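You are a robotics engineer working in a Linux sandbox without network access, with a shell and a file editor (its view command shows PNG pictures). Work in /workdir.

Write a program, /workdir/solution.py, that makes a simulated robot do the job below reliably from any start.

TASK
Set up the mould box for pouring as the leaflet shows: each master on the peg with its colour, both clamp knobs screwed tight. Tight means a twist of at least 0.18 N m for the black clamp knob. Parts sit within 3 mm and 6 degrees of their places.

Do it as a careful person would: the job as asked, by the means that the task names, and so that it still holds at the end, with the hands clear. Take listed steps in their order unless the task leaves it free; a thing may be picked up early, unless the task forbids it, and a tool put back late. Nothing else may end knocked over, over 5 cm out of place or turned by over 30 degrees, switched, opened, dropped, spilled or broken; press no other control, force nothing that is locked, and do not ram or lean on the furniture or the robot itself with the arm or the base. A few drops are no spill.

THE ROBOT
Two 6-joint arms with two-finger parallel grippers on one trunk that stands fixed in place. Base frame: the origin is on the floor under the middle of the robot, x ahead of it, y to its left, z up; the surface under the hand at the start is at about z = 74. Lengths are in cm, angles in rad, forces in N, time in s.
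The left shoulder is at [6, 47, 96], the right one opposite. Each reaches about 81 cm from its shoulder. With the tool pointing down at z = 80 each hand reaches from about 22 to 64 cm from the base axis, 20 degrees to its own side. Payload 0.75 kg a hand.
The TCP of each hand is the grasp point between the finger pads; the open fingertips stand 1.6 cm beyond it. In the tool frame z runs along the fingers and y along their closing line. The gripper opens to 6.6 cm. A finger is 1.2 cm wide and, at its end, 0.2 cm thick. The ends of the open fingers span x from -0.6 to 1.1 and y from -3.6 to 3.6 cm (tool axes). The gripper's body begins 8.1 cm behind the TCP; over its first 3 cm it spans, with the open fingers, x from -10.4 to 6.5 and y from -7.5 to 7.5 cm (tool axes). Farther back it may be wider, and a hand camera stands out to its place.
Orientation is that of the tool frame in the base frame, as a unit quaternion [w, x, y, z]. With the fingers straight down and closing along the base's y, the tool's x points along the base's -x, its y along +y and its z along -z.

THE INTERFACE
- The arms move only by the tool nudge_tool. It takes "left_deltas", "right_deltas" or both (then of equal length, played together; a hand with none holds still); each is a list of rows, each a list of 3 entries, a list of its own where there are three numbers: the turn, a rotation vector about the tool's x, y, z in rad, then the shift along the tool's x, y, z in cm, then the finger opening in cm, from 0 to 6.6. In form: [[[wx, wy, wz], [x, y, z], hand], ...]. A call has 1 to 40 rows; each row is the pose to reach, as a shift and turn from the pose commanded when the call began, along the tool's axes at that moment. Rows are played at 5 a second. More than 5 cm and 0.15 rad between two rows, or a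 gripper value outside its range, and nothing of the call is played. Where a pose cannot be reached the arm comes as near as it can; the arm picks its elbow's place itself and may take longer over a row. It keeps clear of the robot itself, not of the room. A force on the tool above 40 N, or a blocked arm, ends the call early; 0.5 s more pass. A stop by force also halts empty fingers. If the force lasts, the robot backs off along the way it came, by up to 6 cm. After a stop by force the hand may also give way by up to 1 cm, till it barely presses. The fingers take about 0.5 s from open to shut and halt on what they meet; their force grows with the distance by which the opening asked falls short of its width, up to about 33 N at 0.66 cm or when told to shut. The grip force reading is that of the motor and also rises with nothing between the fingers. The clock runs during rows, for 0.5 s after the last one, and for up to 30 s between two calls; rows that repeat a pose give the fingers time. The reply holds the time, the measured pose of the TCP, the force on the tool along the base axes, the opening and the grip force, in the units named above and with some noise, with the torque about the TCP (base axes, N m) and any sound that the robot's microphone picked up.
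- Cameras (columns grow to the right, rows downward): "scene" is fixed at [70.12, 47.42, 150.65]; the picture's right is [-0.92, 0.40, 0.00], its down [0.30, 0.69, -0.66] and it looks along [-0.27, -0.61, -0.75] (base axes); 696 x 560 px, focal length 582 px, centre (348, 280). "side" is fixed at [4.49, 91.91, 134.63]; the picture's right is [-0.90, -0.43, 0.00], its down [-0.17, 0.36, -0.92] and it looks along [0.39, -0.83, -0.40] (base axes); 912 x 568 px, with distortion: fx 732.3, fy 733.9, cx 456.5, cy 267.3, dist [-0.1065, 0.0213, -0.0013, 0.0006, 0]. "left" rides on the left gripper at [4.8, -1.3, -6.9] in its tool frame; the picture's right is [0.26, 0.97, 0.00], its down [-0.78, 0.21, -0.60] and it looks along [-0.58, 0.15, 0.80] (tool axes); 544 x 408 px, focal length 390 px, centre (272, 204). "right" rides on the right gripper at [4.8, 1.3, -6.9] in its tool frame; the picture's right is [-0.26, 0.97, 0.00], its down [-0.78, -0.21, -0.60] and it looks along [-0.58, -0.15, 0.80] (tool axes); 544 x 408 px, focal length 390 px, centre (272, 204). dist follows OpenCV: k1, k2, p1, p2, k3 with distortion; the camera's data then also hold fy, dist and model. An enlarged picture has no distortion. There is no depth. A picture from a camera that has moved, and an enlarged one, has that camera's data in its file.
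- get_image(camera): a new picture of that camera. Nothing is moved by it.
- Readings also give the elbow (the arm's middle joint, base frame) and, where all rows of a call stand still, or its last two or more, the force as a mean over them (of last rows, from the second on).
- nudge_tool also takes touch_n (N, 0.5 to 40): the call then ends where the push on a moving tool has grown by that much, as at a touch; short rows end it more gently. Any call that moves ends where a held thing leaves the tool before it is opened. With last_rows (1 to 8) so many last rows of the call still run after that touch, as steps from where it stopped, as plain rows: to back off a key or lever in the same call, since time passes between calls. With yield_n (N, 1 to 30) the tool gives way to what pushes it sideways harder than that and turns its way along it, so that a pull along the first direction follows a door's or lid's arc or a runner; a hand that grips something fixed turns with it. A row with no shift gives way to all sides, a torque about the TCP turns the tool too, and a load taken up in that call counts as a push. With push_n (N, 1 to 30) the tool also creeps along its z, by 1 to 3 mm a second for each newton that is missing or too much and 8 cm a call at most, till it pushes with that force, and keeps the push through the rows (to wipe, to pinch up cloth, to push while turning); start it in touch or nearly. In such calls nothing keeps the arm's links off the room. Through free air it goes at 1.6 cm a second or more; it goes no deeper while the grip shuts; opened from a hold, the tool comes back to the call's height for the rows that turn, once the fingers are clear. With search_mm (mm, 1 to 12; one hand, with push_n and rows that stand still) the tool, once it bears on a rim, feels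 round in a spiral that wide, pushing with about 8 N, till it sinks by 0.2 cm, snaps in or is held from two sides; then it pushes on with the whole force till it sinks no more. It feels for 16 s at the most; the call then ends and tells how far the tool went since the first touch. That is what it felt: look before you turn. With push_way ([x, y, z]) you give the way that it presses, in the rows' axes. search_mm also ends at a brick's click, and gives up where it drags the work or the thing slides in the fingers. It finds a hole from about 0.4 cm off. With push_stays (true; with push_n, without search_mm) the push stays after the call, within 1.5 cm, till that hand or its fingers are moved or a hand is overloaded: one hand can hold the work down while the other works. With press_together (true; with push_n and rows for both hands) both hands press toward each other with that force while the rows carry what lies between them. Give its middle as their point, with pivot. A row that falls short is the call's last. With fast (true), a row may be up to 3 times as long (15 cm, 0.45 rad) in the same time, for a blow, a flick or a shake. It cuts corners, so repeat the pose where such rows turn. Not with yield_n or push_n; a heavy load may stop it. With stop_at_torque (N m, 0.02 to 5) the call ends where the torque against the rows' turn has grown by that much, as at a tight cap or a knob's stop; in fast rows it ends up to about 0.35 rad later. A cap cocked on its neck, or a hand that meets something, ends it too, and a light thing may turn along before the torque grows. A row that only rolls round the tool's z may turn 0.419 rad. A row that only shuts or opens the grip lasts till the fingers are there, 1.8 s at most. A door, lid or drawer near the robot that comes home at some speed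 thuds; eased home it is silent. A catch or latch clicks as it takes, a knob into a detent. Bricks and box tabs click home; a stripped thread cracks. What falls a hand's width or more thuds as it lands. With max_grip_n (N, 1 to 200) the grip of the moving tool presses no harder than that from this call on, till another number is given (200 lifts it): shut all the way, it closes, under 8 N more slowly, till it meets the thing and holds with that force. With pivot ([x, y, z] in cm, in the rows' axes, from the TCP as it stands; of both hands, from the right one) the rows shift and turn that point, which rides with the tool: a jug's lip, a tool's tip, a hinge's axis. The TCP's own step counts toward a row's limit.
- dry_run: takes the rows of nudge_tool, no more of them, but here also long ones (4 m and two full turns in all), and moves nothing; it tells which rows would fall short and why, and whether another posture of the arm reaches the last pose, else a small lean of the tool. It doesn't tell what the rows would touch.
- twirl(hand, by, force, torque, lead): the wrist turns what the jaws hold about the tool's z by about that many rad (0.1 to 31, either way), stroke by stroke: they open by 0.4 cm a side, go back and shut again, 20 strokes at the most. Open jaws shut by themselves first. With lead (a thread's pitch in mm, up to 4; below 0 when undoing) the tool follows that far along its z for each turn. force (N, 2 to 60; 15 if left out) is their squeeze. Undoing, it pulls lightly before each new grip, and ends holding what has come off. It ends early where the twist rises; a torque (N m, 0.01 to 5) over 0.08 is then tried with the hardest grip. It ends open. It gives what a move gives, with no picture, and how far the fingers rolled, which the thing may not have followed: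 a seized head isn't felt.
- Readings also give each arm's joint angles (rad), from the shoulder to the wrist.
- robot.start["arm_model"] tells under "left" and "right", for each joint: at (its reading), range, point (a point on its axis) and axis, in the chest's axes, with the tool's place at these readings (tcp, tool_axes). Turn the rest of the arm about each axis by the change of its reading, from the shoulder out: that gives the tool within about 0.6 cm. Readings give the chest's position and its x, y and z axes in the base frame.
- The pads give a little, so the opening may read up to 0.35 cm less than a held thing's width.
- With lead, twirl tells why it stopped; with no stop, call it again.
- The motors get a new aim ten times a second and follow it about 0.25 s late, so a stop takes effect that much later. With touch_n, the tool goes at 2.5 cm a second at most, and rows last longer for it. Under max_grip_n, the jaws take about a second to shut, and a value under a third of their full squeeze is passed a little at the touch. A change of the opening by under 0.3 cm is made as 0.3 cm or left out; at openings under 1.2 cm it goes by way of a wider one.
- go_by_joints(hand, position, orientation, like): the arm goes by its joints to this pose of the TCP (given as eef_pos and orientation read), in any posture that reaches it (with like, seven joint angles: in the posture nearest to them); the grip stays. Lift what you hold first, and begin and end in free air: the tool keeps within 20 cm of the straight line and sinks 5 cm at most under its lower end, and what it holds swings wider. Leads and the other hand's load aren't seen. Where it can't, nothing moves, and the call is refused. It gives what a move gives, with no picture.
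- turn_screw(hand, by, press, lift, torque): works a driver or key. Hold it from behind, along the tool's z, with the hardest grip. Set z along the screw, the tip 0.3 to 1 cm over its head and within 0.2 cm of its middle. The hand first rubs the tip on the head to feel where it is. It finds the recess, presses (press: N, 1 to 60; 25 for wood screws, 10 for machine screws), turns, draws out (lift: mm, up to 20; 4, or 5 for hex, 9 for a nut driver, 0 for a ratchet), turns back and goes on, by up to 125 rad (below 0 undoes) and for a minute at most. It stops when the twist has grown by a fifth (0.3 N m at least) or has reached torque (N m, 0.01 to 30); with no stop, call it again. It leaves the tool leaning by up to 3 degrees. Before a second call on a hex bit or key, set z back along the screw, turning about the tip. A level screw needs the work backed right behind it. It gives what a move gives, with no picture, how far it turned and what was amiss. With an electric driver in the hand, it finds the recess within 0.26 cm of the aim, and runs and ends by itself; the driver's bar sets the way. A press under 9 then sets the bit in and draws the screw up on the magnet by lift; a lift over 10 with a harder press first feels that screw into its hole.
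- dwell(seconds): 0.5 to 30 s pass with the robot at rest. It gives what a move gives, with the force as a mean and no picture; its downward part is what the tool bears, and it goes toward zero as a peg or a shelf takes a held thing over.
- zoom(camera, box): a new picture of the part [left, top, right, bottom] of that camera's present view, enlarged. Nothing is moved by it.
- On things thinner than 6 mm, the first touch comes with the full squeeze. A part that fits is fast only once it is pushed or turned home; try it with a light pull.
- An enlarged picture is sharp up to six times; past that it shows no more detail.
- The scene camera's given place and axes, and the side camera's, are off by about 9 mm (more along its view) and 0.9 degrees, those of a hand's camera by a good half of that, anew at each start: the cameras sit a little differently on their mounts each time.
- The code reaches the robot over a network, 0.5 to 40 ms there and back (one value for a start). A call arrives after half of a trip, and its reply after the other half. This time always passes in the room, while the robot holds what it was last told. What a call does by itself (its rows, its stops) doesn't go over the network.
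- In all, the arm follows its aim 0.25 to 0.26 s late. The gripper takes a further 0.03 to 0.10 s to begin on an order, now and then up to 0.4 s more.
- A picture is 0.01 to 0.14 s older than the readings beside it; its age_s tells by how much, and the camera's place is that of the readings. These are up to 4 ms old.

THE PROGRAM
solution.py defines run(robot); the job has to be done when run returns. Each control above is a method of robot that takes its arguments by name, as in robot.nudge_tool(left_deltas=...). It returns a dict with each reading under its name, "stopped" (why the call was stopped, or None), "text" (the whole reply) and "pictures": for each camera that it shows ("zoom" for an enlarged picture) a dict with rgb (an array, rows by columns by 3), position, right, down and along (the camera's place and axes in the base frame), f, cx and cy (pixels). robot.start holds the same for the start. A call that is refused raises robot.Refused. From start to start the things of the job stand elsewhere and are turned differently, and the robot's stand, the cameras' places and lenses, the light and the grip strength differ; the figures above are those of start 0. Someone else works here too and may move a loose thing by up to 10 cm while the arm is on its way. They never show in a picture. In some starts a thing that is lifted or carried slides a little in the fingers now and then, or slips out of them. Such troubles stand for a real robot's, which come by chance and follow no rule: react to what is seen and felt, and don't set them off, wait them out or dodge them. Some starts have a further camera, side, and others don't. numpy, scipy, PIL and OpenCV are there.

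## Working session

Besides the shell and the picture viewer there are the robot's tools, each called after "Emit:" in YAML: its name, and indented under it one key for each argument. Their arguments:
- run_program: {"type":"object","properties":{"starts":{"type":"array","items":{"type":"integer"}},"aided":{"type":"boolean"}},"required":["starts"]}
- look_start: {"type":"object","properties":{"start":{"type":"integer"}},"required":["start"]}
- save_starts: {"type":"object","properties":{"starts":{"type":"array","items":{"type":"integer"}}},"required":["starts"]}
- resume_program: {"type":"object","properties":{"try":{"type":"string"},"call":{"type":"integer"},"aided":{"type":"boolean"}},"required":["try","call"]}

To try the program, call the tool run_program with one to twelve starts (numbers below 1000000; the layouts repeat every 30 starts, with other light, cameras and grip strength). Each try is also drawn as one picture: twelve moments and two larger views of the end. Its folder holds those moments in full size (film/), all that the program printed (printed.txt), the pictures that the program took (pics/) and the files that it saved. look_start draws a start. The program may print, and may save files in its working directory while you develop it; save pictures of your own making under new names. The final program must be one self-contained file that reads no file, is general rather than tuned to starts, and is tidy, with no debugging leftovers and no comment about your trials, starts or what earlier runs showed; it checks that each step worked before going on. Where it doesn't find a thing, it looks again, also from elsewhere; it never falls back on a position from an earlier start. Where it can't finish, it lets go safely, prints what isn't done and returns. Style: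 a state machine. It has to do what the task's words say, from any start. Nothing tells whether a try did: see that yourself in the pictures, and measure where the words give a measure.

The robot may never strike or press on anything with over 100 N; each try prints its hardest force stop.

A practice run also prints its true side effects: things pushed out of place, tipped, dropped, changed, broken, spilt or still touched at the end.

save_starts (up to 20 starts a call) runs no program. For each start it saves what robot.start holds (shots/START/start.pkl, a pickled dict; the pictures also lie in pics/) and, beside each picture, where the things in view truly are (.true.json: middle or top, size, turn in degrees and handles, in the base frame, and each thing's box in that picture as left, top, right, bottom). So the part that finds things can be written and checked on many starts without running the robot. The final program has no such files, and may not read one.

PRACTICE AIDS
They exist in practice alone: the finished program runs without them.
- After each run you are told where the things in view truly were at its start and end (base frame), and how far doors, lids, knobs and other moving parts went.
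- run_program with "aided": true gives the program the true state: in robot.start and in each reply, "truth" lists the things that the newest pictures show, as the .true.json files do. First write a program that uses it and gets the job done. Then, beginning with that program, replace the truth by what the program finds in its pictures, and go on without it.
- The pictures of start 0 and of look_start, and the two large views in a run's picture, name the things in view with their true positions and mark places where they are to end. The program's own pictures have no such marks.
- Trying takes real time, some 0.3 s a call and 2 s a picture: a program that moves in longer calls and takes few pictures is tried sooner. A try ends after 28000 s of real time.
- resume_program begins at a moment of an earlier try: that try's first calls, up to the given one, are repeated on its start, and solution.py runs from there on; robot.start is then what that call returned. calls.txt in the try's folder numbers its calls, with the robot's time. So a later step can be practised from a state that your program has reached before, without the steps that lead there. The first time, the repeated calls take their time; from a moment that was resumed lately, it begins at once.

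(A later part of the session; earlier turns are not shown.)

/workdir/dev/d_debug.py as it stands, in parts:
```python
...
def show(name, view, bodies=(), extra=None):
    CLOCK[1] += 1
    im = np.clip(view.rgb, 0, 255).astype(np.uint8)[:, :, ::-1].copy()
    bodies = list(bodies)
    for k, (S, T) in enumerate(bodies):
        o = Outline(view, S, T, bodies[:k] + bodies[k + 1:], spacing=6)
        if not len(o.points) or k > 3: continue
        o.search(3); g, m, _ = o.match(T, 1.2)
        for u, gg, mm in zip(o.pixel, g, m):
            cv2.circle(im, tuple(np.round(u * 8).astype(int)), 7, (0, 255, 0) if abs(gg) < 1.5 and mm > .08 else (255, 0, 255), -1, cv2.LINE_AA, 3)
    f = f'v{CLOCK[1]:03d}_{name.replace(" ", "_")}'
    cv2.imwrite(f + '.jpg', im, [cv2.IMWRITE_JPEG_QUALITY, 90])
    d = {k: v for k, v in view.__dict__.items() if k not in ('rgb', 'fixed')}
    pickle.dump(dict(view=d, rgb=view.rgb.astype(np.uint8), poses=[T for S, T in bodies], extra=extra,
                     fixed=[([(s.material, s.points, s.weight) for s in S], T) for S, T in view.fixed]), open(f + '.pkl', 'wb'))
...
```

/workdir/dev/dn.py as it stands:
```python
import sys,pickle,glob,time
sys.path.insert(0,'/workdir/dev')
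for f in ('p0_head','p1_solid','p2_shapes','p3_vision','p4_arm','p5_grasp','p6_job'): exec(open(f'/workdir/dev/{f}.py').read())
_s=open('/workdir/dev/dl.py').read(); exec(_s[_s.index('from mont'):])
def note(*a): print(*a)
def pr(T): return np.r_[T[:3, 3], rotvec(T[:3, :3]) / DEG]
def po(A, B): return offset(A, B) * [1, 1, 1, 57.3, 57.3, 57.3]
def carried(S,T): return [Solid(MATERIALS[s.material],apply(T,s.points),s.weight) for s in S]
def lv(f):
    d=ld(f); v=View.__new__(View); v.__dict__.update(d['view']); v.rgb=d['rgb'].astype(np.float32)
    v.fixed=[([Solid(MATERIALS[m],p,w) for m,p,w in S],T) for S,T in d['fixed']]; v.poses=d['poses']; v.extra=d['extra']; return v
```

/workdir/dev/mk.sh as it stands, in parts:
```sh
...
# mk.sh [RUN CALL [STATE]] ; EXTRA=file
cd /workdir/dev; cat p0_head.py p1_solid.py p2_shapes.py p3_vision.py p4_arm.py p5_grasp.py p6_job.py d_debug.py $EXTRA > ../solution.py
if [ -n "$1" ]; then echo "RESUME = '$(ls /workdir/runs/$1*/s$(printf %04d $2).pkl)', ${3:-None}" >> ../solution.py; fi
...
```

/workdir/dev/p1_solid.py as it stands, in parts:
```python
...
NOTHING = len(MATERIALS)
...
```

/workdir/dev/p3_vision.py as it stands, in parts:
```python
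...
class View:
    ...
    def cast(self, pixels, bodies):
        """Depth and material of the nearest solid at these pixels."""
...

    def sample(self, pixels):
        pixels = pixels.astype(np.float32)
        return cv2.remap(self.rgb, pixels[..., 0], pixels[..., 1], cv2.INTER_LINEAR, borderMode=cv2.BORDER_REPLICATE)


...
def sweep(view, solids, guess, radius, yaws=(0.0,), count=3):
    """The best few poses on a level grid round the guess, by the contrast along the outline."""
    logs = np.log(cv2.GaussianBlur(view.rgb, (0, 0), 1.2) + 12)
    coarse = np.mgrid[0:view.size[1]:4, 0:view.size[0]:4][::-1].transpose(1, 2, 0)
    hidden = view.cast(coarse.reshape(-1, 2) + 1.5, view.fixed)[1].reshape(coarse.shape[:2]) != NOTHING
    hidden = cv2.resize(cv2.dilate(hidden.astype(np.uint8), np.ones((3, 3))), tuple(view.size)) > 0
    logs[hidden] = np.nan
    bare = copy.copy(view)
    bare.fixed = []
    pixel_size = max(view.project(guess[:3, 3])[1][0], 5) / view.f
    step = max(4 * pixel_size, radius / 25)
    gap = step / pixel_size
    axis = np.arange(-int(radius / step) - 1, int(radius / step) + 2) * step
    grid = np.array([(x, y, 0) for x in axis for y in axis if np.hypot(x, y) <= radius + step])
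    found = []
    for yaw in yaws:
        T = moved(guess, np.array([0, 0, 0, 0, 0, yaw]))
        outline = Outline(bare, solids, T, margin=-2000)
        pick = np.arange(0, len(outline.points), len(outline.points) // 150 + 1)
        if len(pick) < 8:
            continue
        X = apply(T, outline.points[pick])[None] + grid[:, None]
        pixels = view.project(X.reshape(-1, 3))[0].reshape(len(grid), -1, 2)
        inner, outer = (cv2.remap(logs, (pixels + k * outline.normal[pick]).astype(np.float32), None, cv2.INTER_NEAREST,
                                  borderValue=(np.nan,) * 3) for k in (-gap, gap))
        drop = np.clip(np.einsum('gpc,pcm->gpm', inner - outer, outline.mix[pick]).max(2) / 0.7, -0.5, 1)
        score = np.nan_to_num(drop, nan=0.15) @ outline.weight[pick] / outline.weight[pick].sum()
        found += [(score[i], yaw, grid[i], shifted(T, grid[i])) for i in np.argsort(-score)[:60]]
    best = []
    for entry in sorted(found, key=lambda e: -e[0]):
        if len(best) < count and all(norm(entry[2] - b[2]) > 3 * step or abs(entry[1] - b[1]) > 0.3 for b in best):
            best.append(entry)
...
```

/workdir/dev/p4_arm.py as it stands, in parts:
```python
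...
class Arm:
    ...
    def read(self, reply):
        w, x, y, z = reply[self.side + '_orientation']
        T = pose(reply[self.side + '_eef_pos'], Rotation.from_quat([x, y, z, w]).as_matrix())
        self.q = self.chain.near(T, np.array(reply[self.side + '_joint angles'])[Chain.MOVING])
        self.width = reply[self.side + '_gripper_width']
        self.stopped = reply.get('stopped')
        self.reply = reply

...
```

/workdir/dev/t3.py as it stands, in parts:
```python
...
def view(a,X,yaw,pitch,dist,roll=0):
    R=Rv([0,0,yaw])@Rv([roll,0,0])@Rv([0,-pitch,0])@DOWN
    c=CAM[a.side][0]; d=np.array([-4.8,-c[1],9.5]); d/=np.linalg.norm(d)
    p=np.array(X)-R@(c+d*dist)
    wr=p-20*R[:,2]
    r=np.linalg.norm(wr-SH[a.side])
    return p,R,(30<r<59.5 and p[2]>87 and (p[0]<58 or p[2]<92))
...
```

Emit:
run_program:
  starts: [33,34,35,37,38,39]
  aided: true

```text
start 33: the program ran to its end; ended at 35 s after 33 calls; force stops 0; side effects: none; picture: runs/024_start33/film.png
truly, at the start (base frame, cm): mould box base middle [55.7, -2.4, 78.4], turned 27.0 degrees; grey nozzle master middle [48.0, 15.8, 76.1], turned -90.0 degrees; red nose master middle [48.0, 28.2, 76.2], turned -90.0 degrees; yellow tank master middle [48.0, 22.0, 76.2], turned -90.0 degrees; long mould wall middle [66.0, 25.5, 77.0], turned -90.0 degrees; short mould wall middle [55.5, 27.5, 77.0], turned -90.0 degrees; long mould wall middle [61.0, 25.5, 77.0], turned -90.0 degrees; short mould wall middle [55.5, 17.5, 77.0], turned -90.0 degrees; green clamp cross middle [61.0, -29.2, 75.7], turned -96.0 degrees; orange pouring cup middle [48.7, -21.8, 76.3], turned -96.0 degrees; black clamp knob middle [48.0, -28.6, 75.2], turned -96.0 degrees; black clamp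 knob middle [47.4, -34.8, 75.2], turned -96.0 degrees; grey mould tray middle [54.1, -28.4, 74.8], turned -96.0 degrees; cream mould tray middle [56.0, 22.0, 74.7], turned -90.0 degrees
truly, at the end (base frame, cm): mould box base middle [55.7, -2.4, 78.4], turned 27.0 degrees; grey nozzle master middle [48.0, 15.8, 76.1], turned -90.0 degrees; red nose master middle [48.0, 28.2, 76.2], turned -90.0 degrees; yellow tank master middle [48.0, 22.0, 76.2], turned -90.0 degrees; long mould wall middle [66.0, 25.5, 77.0], turned -90.0 degrees; short mould wall middle [55.5, 27.5, 77.0], turned -90.0 degrees; long mould wall middle [61.0, 25.5, 77.0], turned -90.0 degrees; short mould wall middle [55.5, 17.5, 77.0], turned -90.0 degrees; green clamp cross middle [61.0, -29.2, 75.7], turned -96.0 degrees; orange pouring cup middle [48.7, -21.8, 76.3], turned -96.0 degrees; black clamp knob middle [48.0, -28.6, 75.2], turned -96.0 degrees; black clamp knob middle [47.4, -34.8, 75.2], turned -96.0 degrees; cream mould tray middle [56.0, 22.0, 74.7], turned -90.0 degrees; blue t-shirt middle [53.7, 50.8, 78.6], its own corners (two of the hem, then the upper outer ends) [[54.3, 53.5, 78.6], [44.5, 49.6, 74.1], [52.2, 53.3, 74.1], [60.3, 39.2, 74.1]], the middle of its top edge [52.7, 47.7, 74.7], 12% lying open; grey mould tray middle [54.1, -28.4, 74.8], turned -96.0 degrees; mould leaflet middle [81.8, -6.4, 87.3], turned -90.0 degrees
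12 left hand would fall short: row 2 (row 2: the arm would meet the robot's body; short by 7.3 cm and 0.0 rad; no clear posture reaches the last pose from here)
14 left hand would fall short: row 2 (row 2: the arm would meet the robot's body; short by 7.3 cm and 0.0 rad; no clear posture reaches the last pose from here)
16 left hand would fall short: row 2 (row 2: the arm would meet the robot's body; short by 7.2 cm and 0.0 rad; no clear posture reaches the last pose from here)
18 left hand would fall short: row 2 (row 2: the arm would meet the robot's body; short by 7.0 cm and 0.0 rad; no clear posture reaches the last pose from here)
20 every row is in reach
dict_keys(['stopped', 'text', 'every row is in reach', 'truth', 'pictures'])
[ 0.   -0.72 -0.7 ] [-0.01  0.71 -0.71] every row is in reach
[-0.    0.72 -0.7 ] [-0.01  0.71 -0.71] left hand would fall short: row 1, 2 (row 1: joint 5 at its end (1 is at the shoulder); short by 21.9 cm and 0.89 rad; no clear posture reaches the last pose from here)
[ 0.    0.72 -0.7 ] [-0.01  0.71 -0.71] left hand would fall short: row 1, 2 (row 1: joint 5 at its end (1 is at the shoulder); short by 18.2 cm and 0.75 rad; no clear posture reaches the last pose from here)
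[-0.    0.99 -0.17] [-0.01  0.71 -0.71] left hand would fall short: row 1, 2 (row 1: joint 5 at its end (1 is at the shoulder); short by 27.9 cm and 1.239 rad; no clear posture reaches the last pose from here)

start 34: the program ran to its end; ended at 38 s after 33 calls; force stops 0; side effects: none; picture: runs/024_start34/film.png
truly, at the start (base frame, cm): mould box base middle [50.7, -3.1, 78.4], turned -95.0 degrees; grey nozzle master middle [48.0, 15.8, 76.1], turned -90.0 degrees; red nose master middle [48.0, 28.2, 76.2], turned -90.0 degrees; yellow tank master middle [48.0, 22.0, 76.2], turned -90.0 degrees; long mould wall middle [66.0, 25.5, 77.0], turned -90.0 degrees; short mould wall middle [55.5, 27.5, 77.0], turned -90.0 degrees; long mould wall middle [61.0, 25.5, 77.0], turned -90.0 degrees; short mould wall middle [55.5, 17.5, 77.0], turned -90.0 degrees; green clamp cross middle [61.2, -32.9, 75.7], turned -93.0 degrees; orange pouring cup middle [48.5, -26.3, 76.3], turned -93.0 degrees; black clamp knob middle [48.2, -33.1, 75.2], turned -93.0 degrees; black clamp knob middle [47.9, -39.3, 75.2], turned -93.0 degrees; grey mould tray middle [54.2, -32.6, 74.8], turned -93.0 degrees; blue t-shirt middle [53.7, 50.8, 78.6], its own corners (two of the hem, then the upper outer ends) [[54.3, 53.5, 78.6], [44.5, 49.6, 74.1], [52.2, 53.3, 74.1], [60.3, 39.2, 74.1]], the middle of its top edge [52.7, 47.7, 74.7], 12% lying open
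truly, at the end (base frame, cm): mould box base middle [50.7, -3.1, 78.4], turned -95.0 degrees; grey nozzle master middle [48.0, 15.8, 76.1], turned -90.0 degrees; red nose master middle [48.0, 28.2, 76.2], turned -90.0 degrees; yellow tank master middle [48.0, 22.0, 76.2], turned -90.0 degrees; long mould wall middle [66.0, 25.5, 77.0], turned -90.0 degrees; short mould wall middle [55.5, 27.5, 77.0], turned -90.0 degrees; long mould wall middle [61.0, 25.5, 77.0], turned -90.0 degrees; short mould wall middle [55.5, 17.5, 77.0], turned -90.0 degrees; green clamp cross middle [61.2, -32.9, 75.7], turned -93.0 degrees; orange pouring cup middle [48.5, -26.3, 76.3], turned -93.0 degrees; black clamp knob middle [48.2, -33.1, 75.2], turned -93.0 degrees; black clamp knob middle [47.9, -39.3, 75.2], turned -93.0 degrees; cream mould tray middle [56.0, 22.0, 74.7], turned -90.0 degrees; blue t-shirt middle [53.7, 50.8, 78.6], its own corners (two of the hem, then the upper outer ends) [[54.3, 53.5, 78.6], [44.5, 49.6, 74.1], [52.2, 53.3, 74.1], [60.3, 39.2, 74.1]], the middle of its top edge [52.7, 47.7, 74.7], 12% lying open; grey mould tray middle [54.2, -32.6, 74.8], turned -93.0 degrees; mould leaflet middle [81.1, -2.9, 87.3], turned -90.0 degrees
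12 left hand would fall short: row 2 (row 2: the arm would meet the robot's body; short by 7.5 cm and 0.0 rad; no clear posture reaches the last pose from here)
14 left hand would fall short: row 2 (row 2: the arm would meet the robot's body; short by 7.5 cm and 0.0 rad; no clear posture reaches the last pose from here)
16 left hand would fall short: row 2 (row 2: the arm would meet the robot's body; short by 7.6 cm and 0.0 rad; no clear posture reaches the last pose from here)
18 left hand would fall short: row 2 (row 2: the arm would meet the robot's body; short by 7.5 cm and 0.0 rad; no clear posture reaches the last pose from here)
20 left hand would fall short: row 2 (row 2: the arm would meet the robot's body; short by 1.1 cm and 0.0 rad; no clear posture reaches the last pose from here; it does with the tool turned by [-0.192, 0.192, 0.0] rad about the base axes)
dict_keys(['stopped', 'text', 'left hand would fall short', 'truth', 'pictures'])
[ 0.   -0.72 -0.7 ] [-0.    0.71 -0.71] every row is in reach
[-0.    0.72 -0.7 ] [-0.    0.71 -0.71] left hand would fall short: row 1, 2 (row 1: joint 5 at its end (1 is at the shoulder); short by 21.7 cm and 0.89 rad; no clear posture reaches the last pose from here)
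[ 0.    0.72 -0.7 ] [-0.    0.71 -0.71] left hand would fall short: row 1, 2 (row 1: joint 5 at its end (1 is at the shoulder); short by 18.0 cm and 0.75 rad; no clear posture reaches the last pose from here)
[-0.    0.99 -0.17] [-0.    0.71 -0.71] left hand would fall short: row 1, 2 (row 1: joint 5 at its end (1 is at the shoulder); short by 27.7 cm and 1.222 rad; no clear posture reaches the last pose from here)

start 35: the program ran to its end; ended at 36 s after 33 calls; force stops 0; side effects: none; picture: runs/024_start35/film.png
truly, at the start (base frame, cm): mould box base middle [54.7, 2.1, 78.4], turned 141.0 degrees; grey nozzle master middle [48.0, 20.8, 76.1], turned -90.0 degrees; red nose master middle [48.0, 33.2, 76.2], turned -90.0 degrees; yellow tank master middle [48.0, 27.0, 76.2], turned -90.0 degrees; long mould wall middle [66.0, 30.5, 77.0], turned -90.0 degrees; short mould wall middle [55.5, 32.5, 77.0], turned -90.0 degrees; long mould wall middle [61.0, 30.5, 77.0], turned -90.0 degrees; short mould wall middle [55.5, 22.5, 77.0], turned -90.0 degrees; green clamp cross middle [62.0, -23.4, 75.7], turned -87.0 degrees; orange pouring cup middle [48.7, -18.0, 76.3], turned -87.0 degrees; black clamp knob middle [49.0, -24.8, 75.2], turned -87.0 degrees; black clamp knob middle [49.3, -31.0, 75.2], turned -87.0 degrees; cream mould tray middle [56.0, 27.0, 74.7], turned -90.0 degrees; grey mould tray middle [55.0, -23.7, 74.8], turned -87.0 degrees; blue t-shirt middle [53.7, 55.8, 78.6], its own corners (two of the hem, then the upper outer ends) [[54.3, 58.5, 78.6], [44.5, 54.6, 74.1], [52.2, 58.3, 74.1], [60.3, 44.2, 74.1]], the middle of its top edge [52.7, 52.7, 74.7], 12% lying open
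truly, at the end (base frame, cm): mould box base middle [54.7, 2.1, 78.4], turned 141.0 degrees; grey nozzle master middle [48.0, 20.8, 76.1], turned -90.0 degrees; red nose master middle [48.0, 33.2, 76.2], turned -90.0 degrees; yellow tank master middle [48.0, 27.0, 76.2], turned -90.0 degrees; long mould wall middle [66.0, 30.5, 77.0], turned -90.0 degrees; short mould wall middle [55.5, 32.5, 77.0], turned -90.0 degrees; long mould wall middle [61.0, 30.5, 77.0], turned -90.0 degrees; short mould wall middle [55.5, 22.5, 77.0], turned -90.0 degrees; green clamp cross middle [62.0, -23.4, 75.7], turned -87.0 degrees; orange pouring cup middle [48.7, -18.0, 76.3], turned -87.0 degrees; black clamp knob middle [49.0, -24.8, 75.2], turned -87.0 degrees; black clamp knob middle [49.3, -31.0, 75.2], turned -87.0 degrees; cream mould tray middle [56.0, 27.0, 74.7], turned -90.0 degrees; grey mould tray middle [55.0, -23.7, 74.8], turned -87.0 degrees; blue t-shirt middle [53.7, 55.8, 78.6], its own corners (two of the hem, then the upper outer ends) [[54.3, 58.5, 78.6], [44.5, 54.6, 74.1], [52.2, 58.3, 74.1], [60.3, 44.2, 74.1]], the middle of its top edge [52.7, 52.7, 74.7], 12% lying open; mould leaflet middle [80.7, 3.0, 87.3], turned -90.0 degrees
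12 left hand would fall short: row 2 (row 2: the arm would meet the robot's body; short by 7.4 cm and 0.0 rad; no clear posture reaches the last pose from here)
14 left hand would fall short: row 2 (row 2: the arm would meet the robot's body; short by 7.4 cm and 0.0 rad; no clear posture reaches the last pose from here)
16 left hand would fall short: row 2 (row 2: the arm would meet the robot's body; short by 7.3 cm and 0.0 rad; no clear posture reaches the last pose from here)
18 left hand would fall short: row 2 (row 2: the arm would meet the robot's body; short by 7.0 cm and 0.0 rad; no clear posture reaches the last pose from here)
20 every row is in reach
dict_keys(['stopped', 'text', 'every row is in reach', 'truth', 'pictures'])
[ 0.   -0.72 -0.7 ] [-0.    0.71 -0.71] every row is in reach
[-0.    0.72 -0.7 ] [-0.    0.71 -0.71] left hand would fall short: row 1, 2 (row 1: joint 5 at its end (1 is at the shoulder); short by 21.8 cm and 0.89 rad; no clear posture reaches the last pose from here)
[ 0.    0.72 -0.7 ] [-0.    0.71 -0.71] left hand would fall short: row 1, 2 (row 1: joint 5 at its end (1 is at the shoulder); short by 18.1 cm and 0.75 rad; no clear posture reaches the last pose from here)
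[-0.    0.99 -0.17] [-0.    0.71 -0.71] left hand would fall short: row 1, 2 (row 1: joint 5 at its end (1 is at the shoulder); short by 27.8 cm and 1.239 rad; no clear posture reaches the last pose from here)

start 37: the program ran to its end; ended at 35 s after 33 calls; force stops 0; side effects: none; picture: runs/024_start37/film.png
truly, at the start (base frame, cm): mould box base middle [54.2, -4.3, 78.4], turned -77.0 degrees; grey nozzle master middle [48.0, 15.8, 76.1], turned -90.0 degrees; red nose master middle [48.0, 28.2, 76.2], turned -90.0 degrees; yellow tank master middle [48.0, 22.0, 76.2], turned -90.0 degrees; long mould wall middle [66.0, 25.5, 77.0], turned -90.0 degrees; short mould wall middle [55.5, 27.5, 77.0], turned -90.0 degrees; long mould wall middle [61.0, 25.5, 77.0], turned -90.0 degrees; short mould wall middle [55.5, 17.5, 77.0], turned -90.0 degrees; green clamp cross middle [63.2, -29.0, 75.7], turned -89.0 degrees; orange pouring cup middle [50.1, -23.1, 76.3], turned -89.0 degrees; black clamp knob middle [50.2, -29.9, 75.2], turned -89.0 degrees; black clamp knob middle [50.3, -36.1, 75.2], turned -89.0 degrees; grey mould tray middle [56.2, -29.1, 74.8], turned -89.0 degrees; cream mould tray middle [56.0, 22.0, 74.7], turned -90.0 degrees; blue t-shirt middle [53.7, 50.8, 78.6], its own corners (two of the hem, then the upper outer ends) [[54.2, 53.5, 78.6], [44.5, 49.6, 74.1], [52.1, 53.4, 74.1], [60.2, 39.3, 74.1]], the middle of its top edge [52.7, 47.7, 74.7], 12% lying open
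truly, at the end (base frame, cm): mould box base middle [54.2, -4.3, 78.4], turned -77.0 degrees; grey nozzle master middle [48.0, 15.8, 76.1], turned -90.0 degrees; red nose master middle [48.0, 28.2, 76.2], turned -90.0 degrees; yellow tank master middle [48.0, 22.0, 76.2], turned -90.0 degrees; long mould wall middle [66.0, 25.5, 77.0], turned -90.0 degrees; short mould wall middle [55.5, 27.5, 77.0], turned -90.0 degrees; long mould wall middle [61.0, 25.5, 77.0], turned -90.0 degrees; short mould wall middle [55.5, 17.5, 77.0], turned -90.0 degrees; green clamp cross middle [63.2, -29.0, 75.7], turned -89.0 degrees; orange pouring cup middle [50.1, -23.1, 76.3], turned -89.0 degrees; black clamp knob middle [50.2, -29.9, 75.2], turned -89.0 degrees; black clamp knob middle [50.3, -36.1, 75.2], turned -89.0 degrees; cream mould tray middle [56.0, 22.0, 74.7], turned -90.0 degrees; blue t-shirt middle [53.7, 50.8, 78.6], its own corners (two of the hem, then the upper outer ends) [[54.2, 53.5, 78.6], [44.5, 49.6, 74.1], [52.1, 53.4, 74.1], [60.2, 39.3, 74.1]], the middle of its top edge [52.7, 47.7, 74.7], 12% lying open; grey mould tray middle [56.2, -29.1, 74.8], turned -89.0 degrees; mould leaflet middle [81.9, -7.0, 87.3], turned -91.0 degrees
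12 left hand would fall short: row 2 (row 2: the arm would meet the robot's body; short by 7.3 cm and 0.0 rad; no clear posture reaches the last pose from here)
14 left hand would fall short: row 2 (row 2: the arm would meet the robot's body; short by 7.3 cm and 0.0 rad; no clear posture reaches the last pose from here)
16 left hand would fall short: row 2 (row 2: the arm would meet the robot's body; short by 7.2 cm and 0.0 rad; no clear posture reaches the last pose from here)
18 left hand would fall short: row 2 (row 2: the arm would meet the robot's body; short by 6.4 cm and 0.0 rad; no clear posture reaches the last pose from here)
20 every row is in reach
dict_keys(['stopped', 'text', 'every row is in reach', 'truth', 'pictures'])
[ 0.   -0.72 -0.7 ] [-0.    0.71 -0.71] every row is in reach
[-0.    0.72 -0.7 ] [-0.    0.71 -0.71] left hand would fall short: row 1, 2 (row 1: joint 5 at its end (1 is at the shoulder); short by 21.8 cm and 0.89 rad; no clear posture reaches the last pose from here)
[ 0.    0.72 -0.7 ] [-0.    0.71 -0.71] left hand would fall short: row 1, 2 (row 1: joint 5 at its end (1 is at the shoulder); short by 18.1 cm and 0.75 rad; no clear posture reaches the last pose from here)
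[-0.    0.99 -0.17] [-0.    0.71 -0.71] left hand would fall short: row 1, 2 (row 1: joint 5 at its end (1 is at the shoulder); short by 27.8 cm and 1.239 rad; no clear posture reaches the last pose from here)

start 38: the program ran to its end; ended at 35 s after 33 calls; force stops 0; side effects: none; picture: runs/024_start38/film.png
truly, at the start (base frame, cm): mould box base middle [50.3, -3.1, 78.4], turned 46.0 degrees; grey nozzle master middle [48.0, 15.8, 76.1], turned -90.0 degrees; red nose master middle [48.0, 28.2, 76.2], turned -90.0 degrees; yellow tank master middle [48.0, 22.0, 76.2], turned -90.0 degrees; long mould wall middle [66.0, 25.5, 77.0], turned -90.0 degrees; short mould wall middle [55.5, 27.5, 77.0], turned -90.0 degrees; long mould wall middle [61.0, 25.5, 77.0], turned -90.0 degrees; short mould wall middle [55.5, 17.5, 77.0], turned -90.0 degrees; green clamp cross middle [62.2, -32.4, 75.7], turned -92.0 degrees; orange pouring cup middle [49.4, -26.0, 76.3], turned -92.0 degrees; black clamp knob middle [49.2, -32.8, 75.2], turned -92.0 degrees; black clamp knob middle [49.0, -39.0, 75.2], turned -92.0 degrees; cream mould tray middle [56.0, 22.0, 74.7], turned -90.0 degrees; grey mould tray middle [55.2, -32.2, 74.8], turned -92.0 degrees
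truly, at the end (base frame, cm): mould box base middle [50.3, -3.1, 78.4], turned 46.0 degrees; grey nozzle master middle [48.0, 15.8, 76.1], turned -90.0 degrees; red nose master middle [48.0, 28.2, 76.2], turned -90.0 degrees; yellow tank master middle [48.0, 22.0, 76.2], turned -90.0 degrees; long mould wall middle [66.0, 25.5, 77.0], turned -90.0 degrees; short mould wall middle [55.5, 27.5, 77.0], turned -90.0 degrees; long mould wall middle [61.0, 25.5, 77.0], turned -90.0 degrees; short mould wall middle [55.5, 17.5, 77.0], turned -90.0 degrees; green clamp cross middle [62.2, -32.4, 75.7], turned -92.0 degrees; orange pouring cup middle [49.4, -26.0, 76.3], turned -92.0 degrees; black clamp knob middle [49.2, -32.8, 75.2], turned -92.0 degrees; black clamp knob middle [49.0, -39.0, 75.2], turned -92.0 degrees; cream mould tray middle [56.0, 22.0, 74.7], turned -90.0 degrees; blue t-shirt middle [53.7, 50.8, 78.6], its own corners (two of the hem, then the upper outer ends) [[54.3, 53.5, 78.6], [44.5, 49.6, 74.1], [52.2, 53.3, 74.1], [60.3, 39.2, 74.1]], the middle of its top edge [52.7, 47.7, 74.7], 12% lying open; grey mould tray middle [55.2, -32.2, 74.8], turned -92.0 degrees; mould leaflet middle [81.5, -3.7, 87.3], turned -89.0 degrees
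12 left hand would fall short: row 2 (row 2: the arm would meet the robot's body; short by 7.3 cm and 0.0 rad; no clear posture reaches the last pose from here)
14 left hand would fall short: row 2 (row 2: the arm would meet the robot's body; short by 7.3 cm and 0.0 rad; no clear posture reaches the last pose from here)
16 left hand would fall short: row 2 (row 2: the arm would meet the robot's body; short by 7.2 cm and 0.0 rad; no clear posture reaches the last pose from here)
18 left hand would fall short: row 2 (row 2: the arm would meet the robot's body; short by 5.4 cm and 0.0 rad; no clear posture reaches the last pose from here)
20 every row is in reach
dict_keys(['stopped', 'text', 'every row is in reach', 'truth', 'pictures'])
[ 0.   -0.72 -0.7 ] [-0.    0.71 -0.7 ] every row is in reach
[-0.    0.72 -0.7 ] [-0.    0.71 -0.7 ] left hand would fall short: row 1, 2 (row 1: joint 5 at its end (1 is at the shoulder); short by 22.0 cm and 0.89 rad; no clear posture reaches the last pose from here)
[ 0.    0.72 -0.7 ] [-0.    0.71 -0.7 ] left hand would fall short: row 1, 2 (row 1: joint 5 at its end (1 is at the shoulder); short by 18.2 cm and 0.75 rad; no clear posture reaches the last pose from here)
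[-0.    0.99 -0.17] [-0.    0.71 -0.7 ] left hand would fall short: row 1, 2 (row 1: joint 5 at its end (1 is at the shoulder); short by 28.0 cm and 1.222 rad; no clear posture reaches the last pose from here)

start 39: the program ran to its end; ended at 34 s after 31 calls; force stops 0; side effects: none; picture: runs/024_start39/film.png
truly, at the start (base frame, cm): mould box base middle [50.8, -10.4, 78.4], turned 12.0 degrees; grey nozzle master middle [48.0, 10.8, 76.1], turned -90.0 degrees; red nose master middle [48.0, 23.2, 76.2], turned -90.0 degrees; yellow tank master middle [48.0, 17.0, 76.2], turned -90.0 degrees; long mould wall middle [66.0, 20.5, 77.0], turned -90.0 degrees; short mould wall middle [55.5, 22.5, 77.0], turned -90.0 degrees; long mould wall middle [61.0, 20.5, 77.0], turned -90.0 degrees; short mould wall middle [55.5, 12.5, 77.0], turned -90.0 degrees; green clamp cross middle [61.5, -36.2, 75.7], turned -82.0 degrees; orange pouring cup middle [47.8, -31.9, 76.3], turned -82.0 degrees; black clamp knob middle [48.7, -38.7, 75.2], turned -82.0 degrees; black clamp knob middle [49.5, -44.8, 75.2], turned -82.0 degrees; grey mould tray middle [54.6, -37.1, 74.8], turned -82.0 degrees; cream mould tray middle [56.0, 17.0, 74.7], turned -90.0 degrees
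truly, at the end (base frame, cm): mould box base middle [50.8, -10.4, 78.4], turned 12.0 degrees; grey nozzle master middle [48.0, 10.8, 76.1], turned -90.0 degrees; red nose master middle [48.0, 23.2, 76.2], turned -90.0 degrees; yellow tank master middle [48.0, 17.0, 76.2], turned -90.0 degrees; long mould wall middle [66.0, 20.5, 77.0], turned -90.0 degrees; short mould wall middle [55.5, 22.5, 77.0], turned -90.0 degrees; long mould wall middle [61.0, 20.5, 77.0], turned -90.0 degrees; short mould wall middle [55.5, 12.5, 77.0], turned -90.0 degrees; green clamp cross middle [61.5, -36.2, 75.7], turned -82.0 degrees; orange pouring cup middle [47.8, -31.9, 76.3], turned -82.0 degrees; black clamp knob middle [49.5, -44.8, 75.2], turned -82.0 degrees; cream mould tray middle [56.0, 17.0, 74.7], turned -90.0 degrees; blue t-shirt middle [53.7, 45.8, 78.6], its own corners (two of the hem, then the upper outer ends) [[54.3, 48.5, 78.6], [44.5, 44.6, 74.1], [52.2, 48.3, 74.1], [60.3, 34.2, 74.1]], the middle of its top edge [52.7, 42.7, 74.7], 12% lying open; grey mould tray middle [54.6, -37.1, 74.8], turned -82.0 degrees
12 left hand would fall short: row 2 (row 2: the arm would meet the robot's body; short by 7.4 cm and 0.0 rad; no clear posture reaches the last pose from here)
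14 left hand would fall short: row 2 (row 2: the arm would meet the robot's body; short by 7.4 cm and 0.0 rad; no clear posture reaches the last pose from here)
16 left hand would fall short: row 2 (row 2: the arm would meet the robot's body; short by 7.3 cm and 0.0 rad; no clear posture reaches the last pose from here)
18 left hand would fall short: row 2 (row 2: the arm would meet the robot's body; short by 7.2 cm and 0.0 rad; no clear posture reaches the last pose from here)
20 every row is in reach
dict_keys(['stopped', 'text', 'every row is in reach', 'truth', 'pictures'])
[ 0.   -0.72 -0.7 ] [-0.01  0.71 -0.7 ] every row is in reach
[-0.    0.72 -0.7 ] [-0.01  0.71 -0.7 ] left hand would fall short: row 1, 2 (row 1: joint 5 at its end (1 is at the shoulder); short by 21.8 cm and 0.89 rad; no clear posture reaches the last pose from here)
[ 0.    0.72 -0.7 ] [-0.01  0.71 -0.7 ] left hand would fall short: row 1, 2 (row 1: joint 5 at its end (1 is at the shoulder); short by 18.1 cm and 0.75 rad; no clear posture reaches the last pose from here)
[-0.    0.99 -0.17] [-0.01  0.71 -0.7 ] left hand would fall short: row 1, 2 (row 1: joint 5 at its end (1 is at the shoulder); short by 27.8 cm and 1.222 rad; no clear posture reaches the last pose from here)
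```

```bash
cd /workdir; ./l 024_start33; cat runs/024_start33/printed.txt; ./v 024_start33 4 400 1 2 3 4 5 6 7 8 9 10
```

```text
 2.2 mount left [-0.03 -0.01 -0.08 -0. -0.01 0.01] 0.965
 4.9 mount right [0.18 0.36 -0.83 -0. -0.01 0.] 0.997
 4.9 right 56 -9 [43.39 -10.69 102.64 29.11 -177.63 -0.] 58.527 [0.77 0.64 0.72 0. 1.78 0.44]
 8.5 right 56 -27 [43.28 -26.98 102.64 17.09 -179.19 -0.] 49.997 [0.49 0.22 1.4 0. 1.53 0.3]
 10.7 right 56 -45 [43.47 -42.83 102.64 1.79 -179.99 -0.] 46.16 [0.11 0.06 1.61 0. 1.47 0.09]
 12.9 right 32 -38 [9.64 -39.3 95.59 -13.06 156.6 2.65] 19.538 None
 12.9 right 32 -18 [10.68 -24.86 95.59 -32.81 153.99 6.65] 26.259 [1.7 -0.48 2.44 -0.43 1.1 1.46]
 19.8 left 56 27 [43.33 26.05 101.75 17.1 179.19 0.] 49.958 [0.51 0.24 1.4 0. 1.5 0.32]
 21.7 left 56 9 [43.32 9.76 101.75 29.12 177.63 0.] 58.677 [0.78 0.67 0.7 0. 1.77 0.46]
 23.9 left 32 0 [11.61 8.16 94.86 41.51 152.11 -8.41] 38.954 [1.6 0.05 1.94 -0.42 0.99 1.27]
 27.1 left 32 18 [10.82 23.81 94.86 32.82 153.99 -6.65] 26.546 [1.68 -0.43 2.43 -0.44 1.06 1.46]
 29.2 left 32 38 [10.04 38.32 94.86 13.09 156.59 -2.65] 19.146 None
12 left hand would fall short: row 2 (row 2: the arm would meet the robot's body; short by 7.3 cm and 0.0 rad; no clear posture reaches the last pose from here)
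14 left hand would fall short: row 2 (row 2: the arm would meet the robot's body; short by 7.3 cm and 0.0 rad; no clear posture reaches the last pose from here)
16 left hand would fall short: row 2 (row 2: the arm would meet the robot's body; short by 7.2 cm and 0.0 rad; no clear posture reaches the last pose from here)
18 left hand would fall short: row 2 (row 2: the arm would meet the robot's body; short by 7.0 cm and 0.0 rad; no clear posture reaches the last pose from here)
20 every row is in reach
dict_keys(['stopped', 'text', 'every row is in reach', 'truth', 'pictures'])
[ 0.   -0.72 -0.7 ] [-0.01  0.71 -0.71] every row is in reach
[-0.    0.72 -0.7 ] [-0.01  0.71 -0.71] left hand would fall short: row 1, 2 (row 1: joint 5 at its end (1 is at the shoulder); short by 21.9 cm and 0.89 rad; no clear posture reaches the last pose from here)
[ 0.    0.72 -0.7 ] [-0.01  0.71 -0.71] left hand would fall short: row 1, 2 (row 1: joint 5 at its end (1 is at the shoulder); short by 18.2 cm and 0.75 rad; no clear posture reaches the last pose from here)
[-0.    0.99 -0.17] [-0.01  0.71 -0.71] left hand would fall short: row 1, 2 (row 1: joint 5 at its end (1 is at the shoulder); short by 27.9 cm and 1.239 rad; no clear posture reaches the last pose from here)ls: cannot access 'runs/024_start33*/v009*.jpg': No such file or directory
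ls: cannot access 'runs/024_start33*/v010*.jpg': No such file or directory
```

View /workdir/pics/a.png

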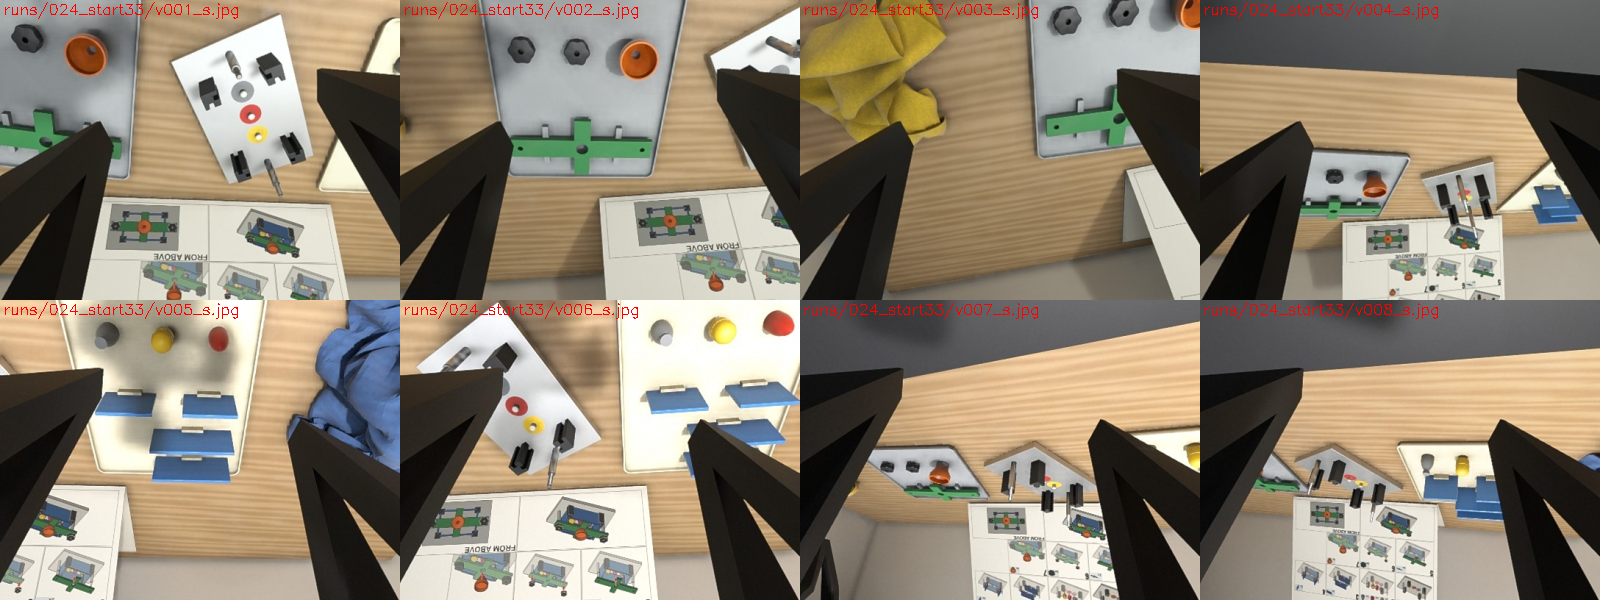

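```bash
cd /workdir/dev; python3 - <<'E'
s=open('p3_vision.py').read()
s=s.replace('''    def sample(self, pixels):''','''    @functools.cached_property
    def hidden(self):
        """Mask of the pixels that the hands cover."""
        coarse = np.mgrid[0:self.size[1]:4, 0:self.size[0]:4][::-1].transpose(1, 2, 0)
        covered = self.cast(coarse.reshape(-1, 2) + 1.5, self.fixed)[1].reshape(coarse.shape[:2]) != NOTHING
        return cv2.resize(cv2.dilate(covered.astype(np.uint8), np.ones((3, 3))), tuple(self.size)) > 0

    @functools.cached_property
    def logs(self):
        """The smoothed picture in log R, G, B, undefined behind the hands."""
        return np.where(self.hidden[..., None], np.float32('nan'), np.log(cv2.GaussianBlur(self.rgb, (0, 0), 1.2) + 12))

    def coloured(self, material):
        """Mask of the pixels that have a material's colour."""
        red, yellow = self.logs[..., 0] - self.logs[..., 1], self.logs[..., 1] - self.logs[..., 2]
        if material in ('grey', 'black'):
            light = np.nan_to_num(self.logs.mean(2))
            dark = cv2.morphologyEx(light, cv2.MORPH_CLOSE, np.ones((int(self.f / 6),) * 2)) - light
            return (np.abs(red) < 0.16) & (np.abs(yellow) < 0.2) & (dark > 0.25)
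        return {'red': (red > 0.5) & (yellow < 0.42), 'orange': (red > 0.4) & (yellow > 0.42),
                'yellow': (red < 0.35) & (yellow > 0.5), 'green': (red < -0.2) & (yellow > 0.08),
                'blue': (red < -0.12) & (yellow < -0.12)}[material]

    def sample(self, pixels):''')
a=s.index("    logs = np.log(cv2.GaussianBlur(view.rgb"); b=s.index("    bare = copy.copy(view)")
s=s[:a]+s[b:]
s=s.replace("cv2.remap(logs,","cv2.remap(view.logs,")
open('p3_vision.py','w').write(s)
s=open('d_debug.py').read()
s=s.replace("('rgb', 'fixed')","('rgb', 'fixed', 'logs', 'hidden')")
open('d_debug.py','w').write(s)
E
cat > h2.py <<'E'
exec(open('dn.py').read())
ims=[]
for r,ns in (('33',(2,5)),('34',(1,5)),('35',(2,5)),('37',(2,6)),('38',(1,5)),('39',(2,5))):
    for n in ns:
        v=lv(glob.glob(f'/workdir/runs/024_start{r}/v{n:03d}*.pkl')[0])
        im=(v.rgb*0.45+60).astype(np.uint8)
        for m,c in dict(red=(255,0,0),orange=(255,128,0),yellow=(255,255,0),green=(0,255,0),blue=(0,0,255),grey=(255,0,255)).items(): im[v.coloured(m)]=c
        ims.append(cv2.resize(im[:,:,::-1],(400,300)))
cv2.imwrite('/workdir/pics/a.png',np.vstack([np.hstack(ims[i:i+4]) for i in (0,4,8)]))
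E
python3 h2.py
```

```text
(no output)
```

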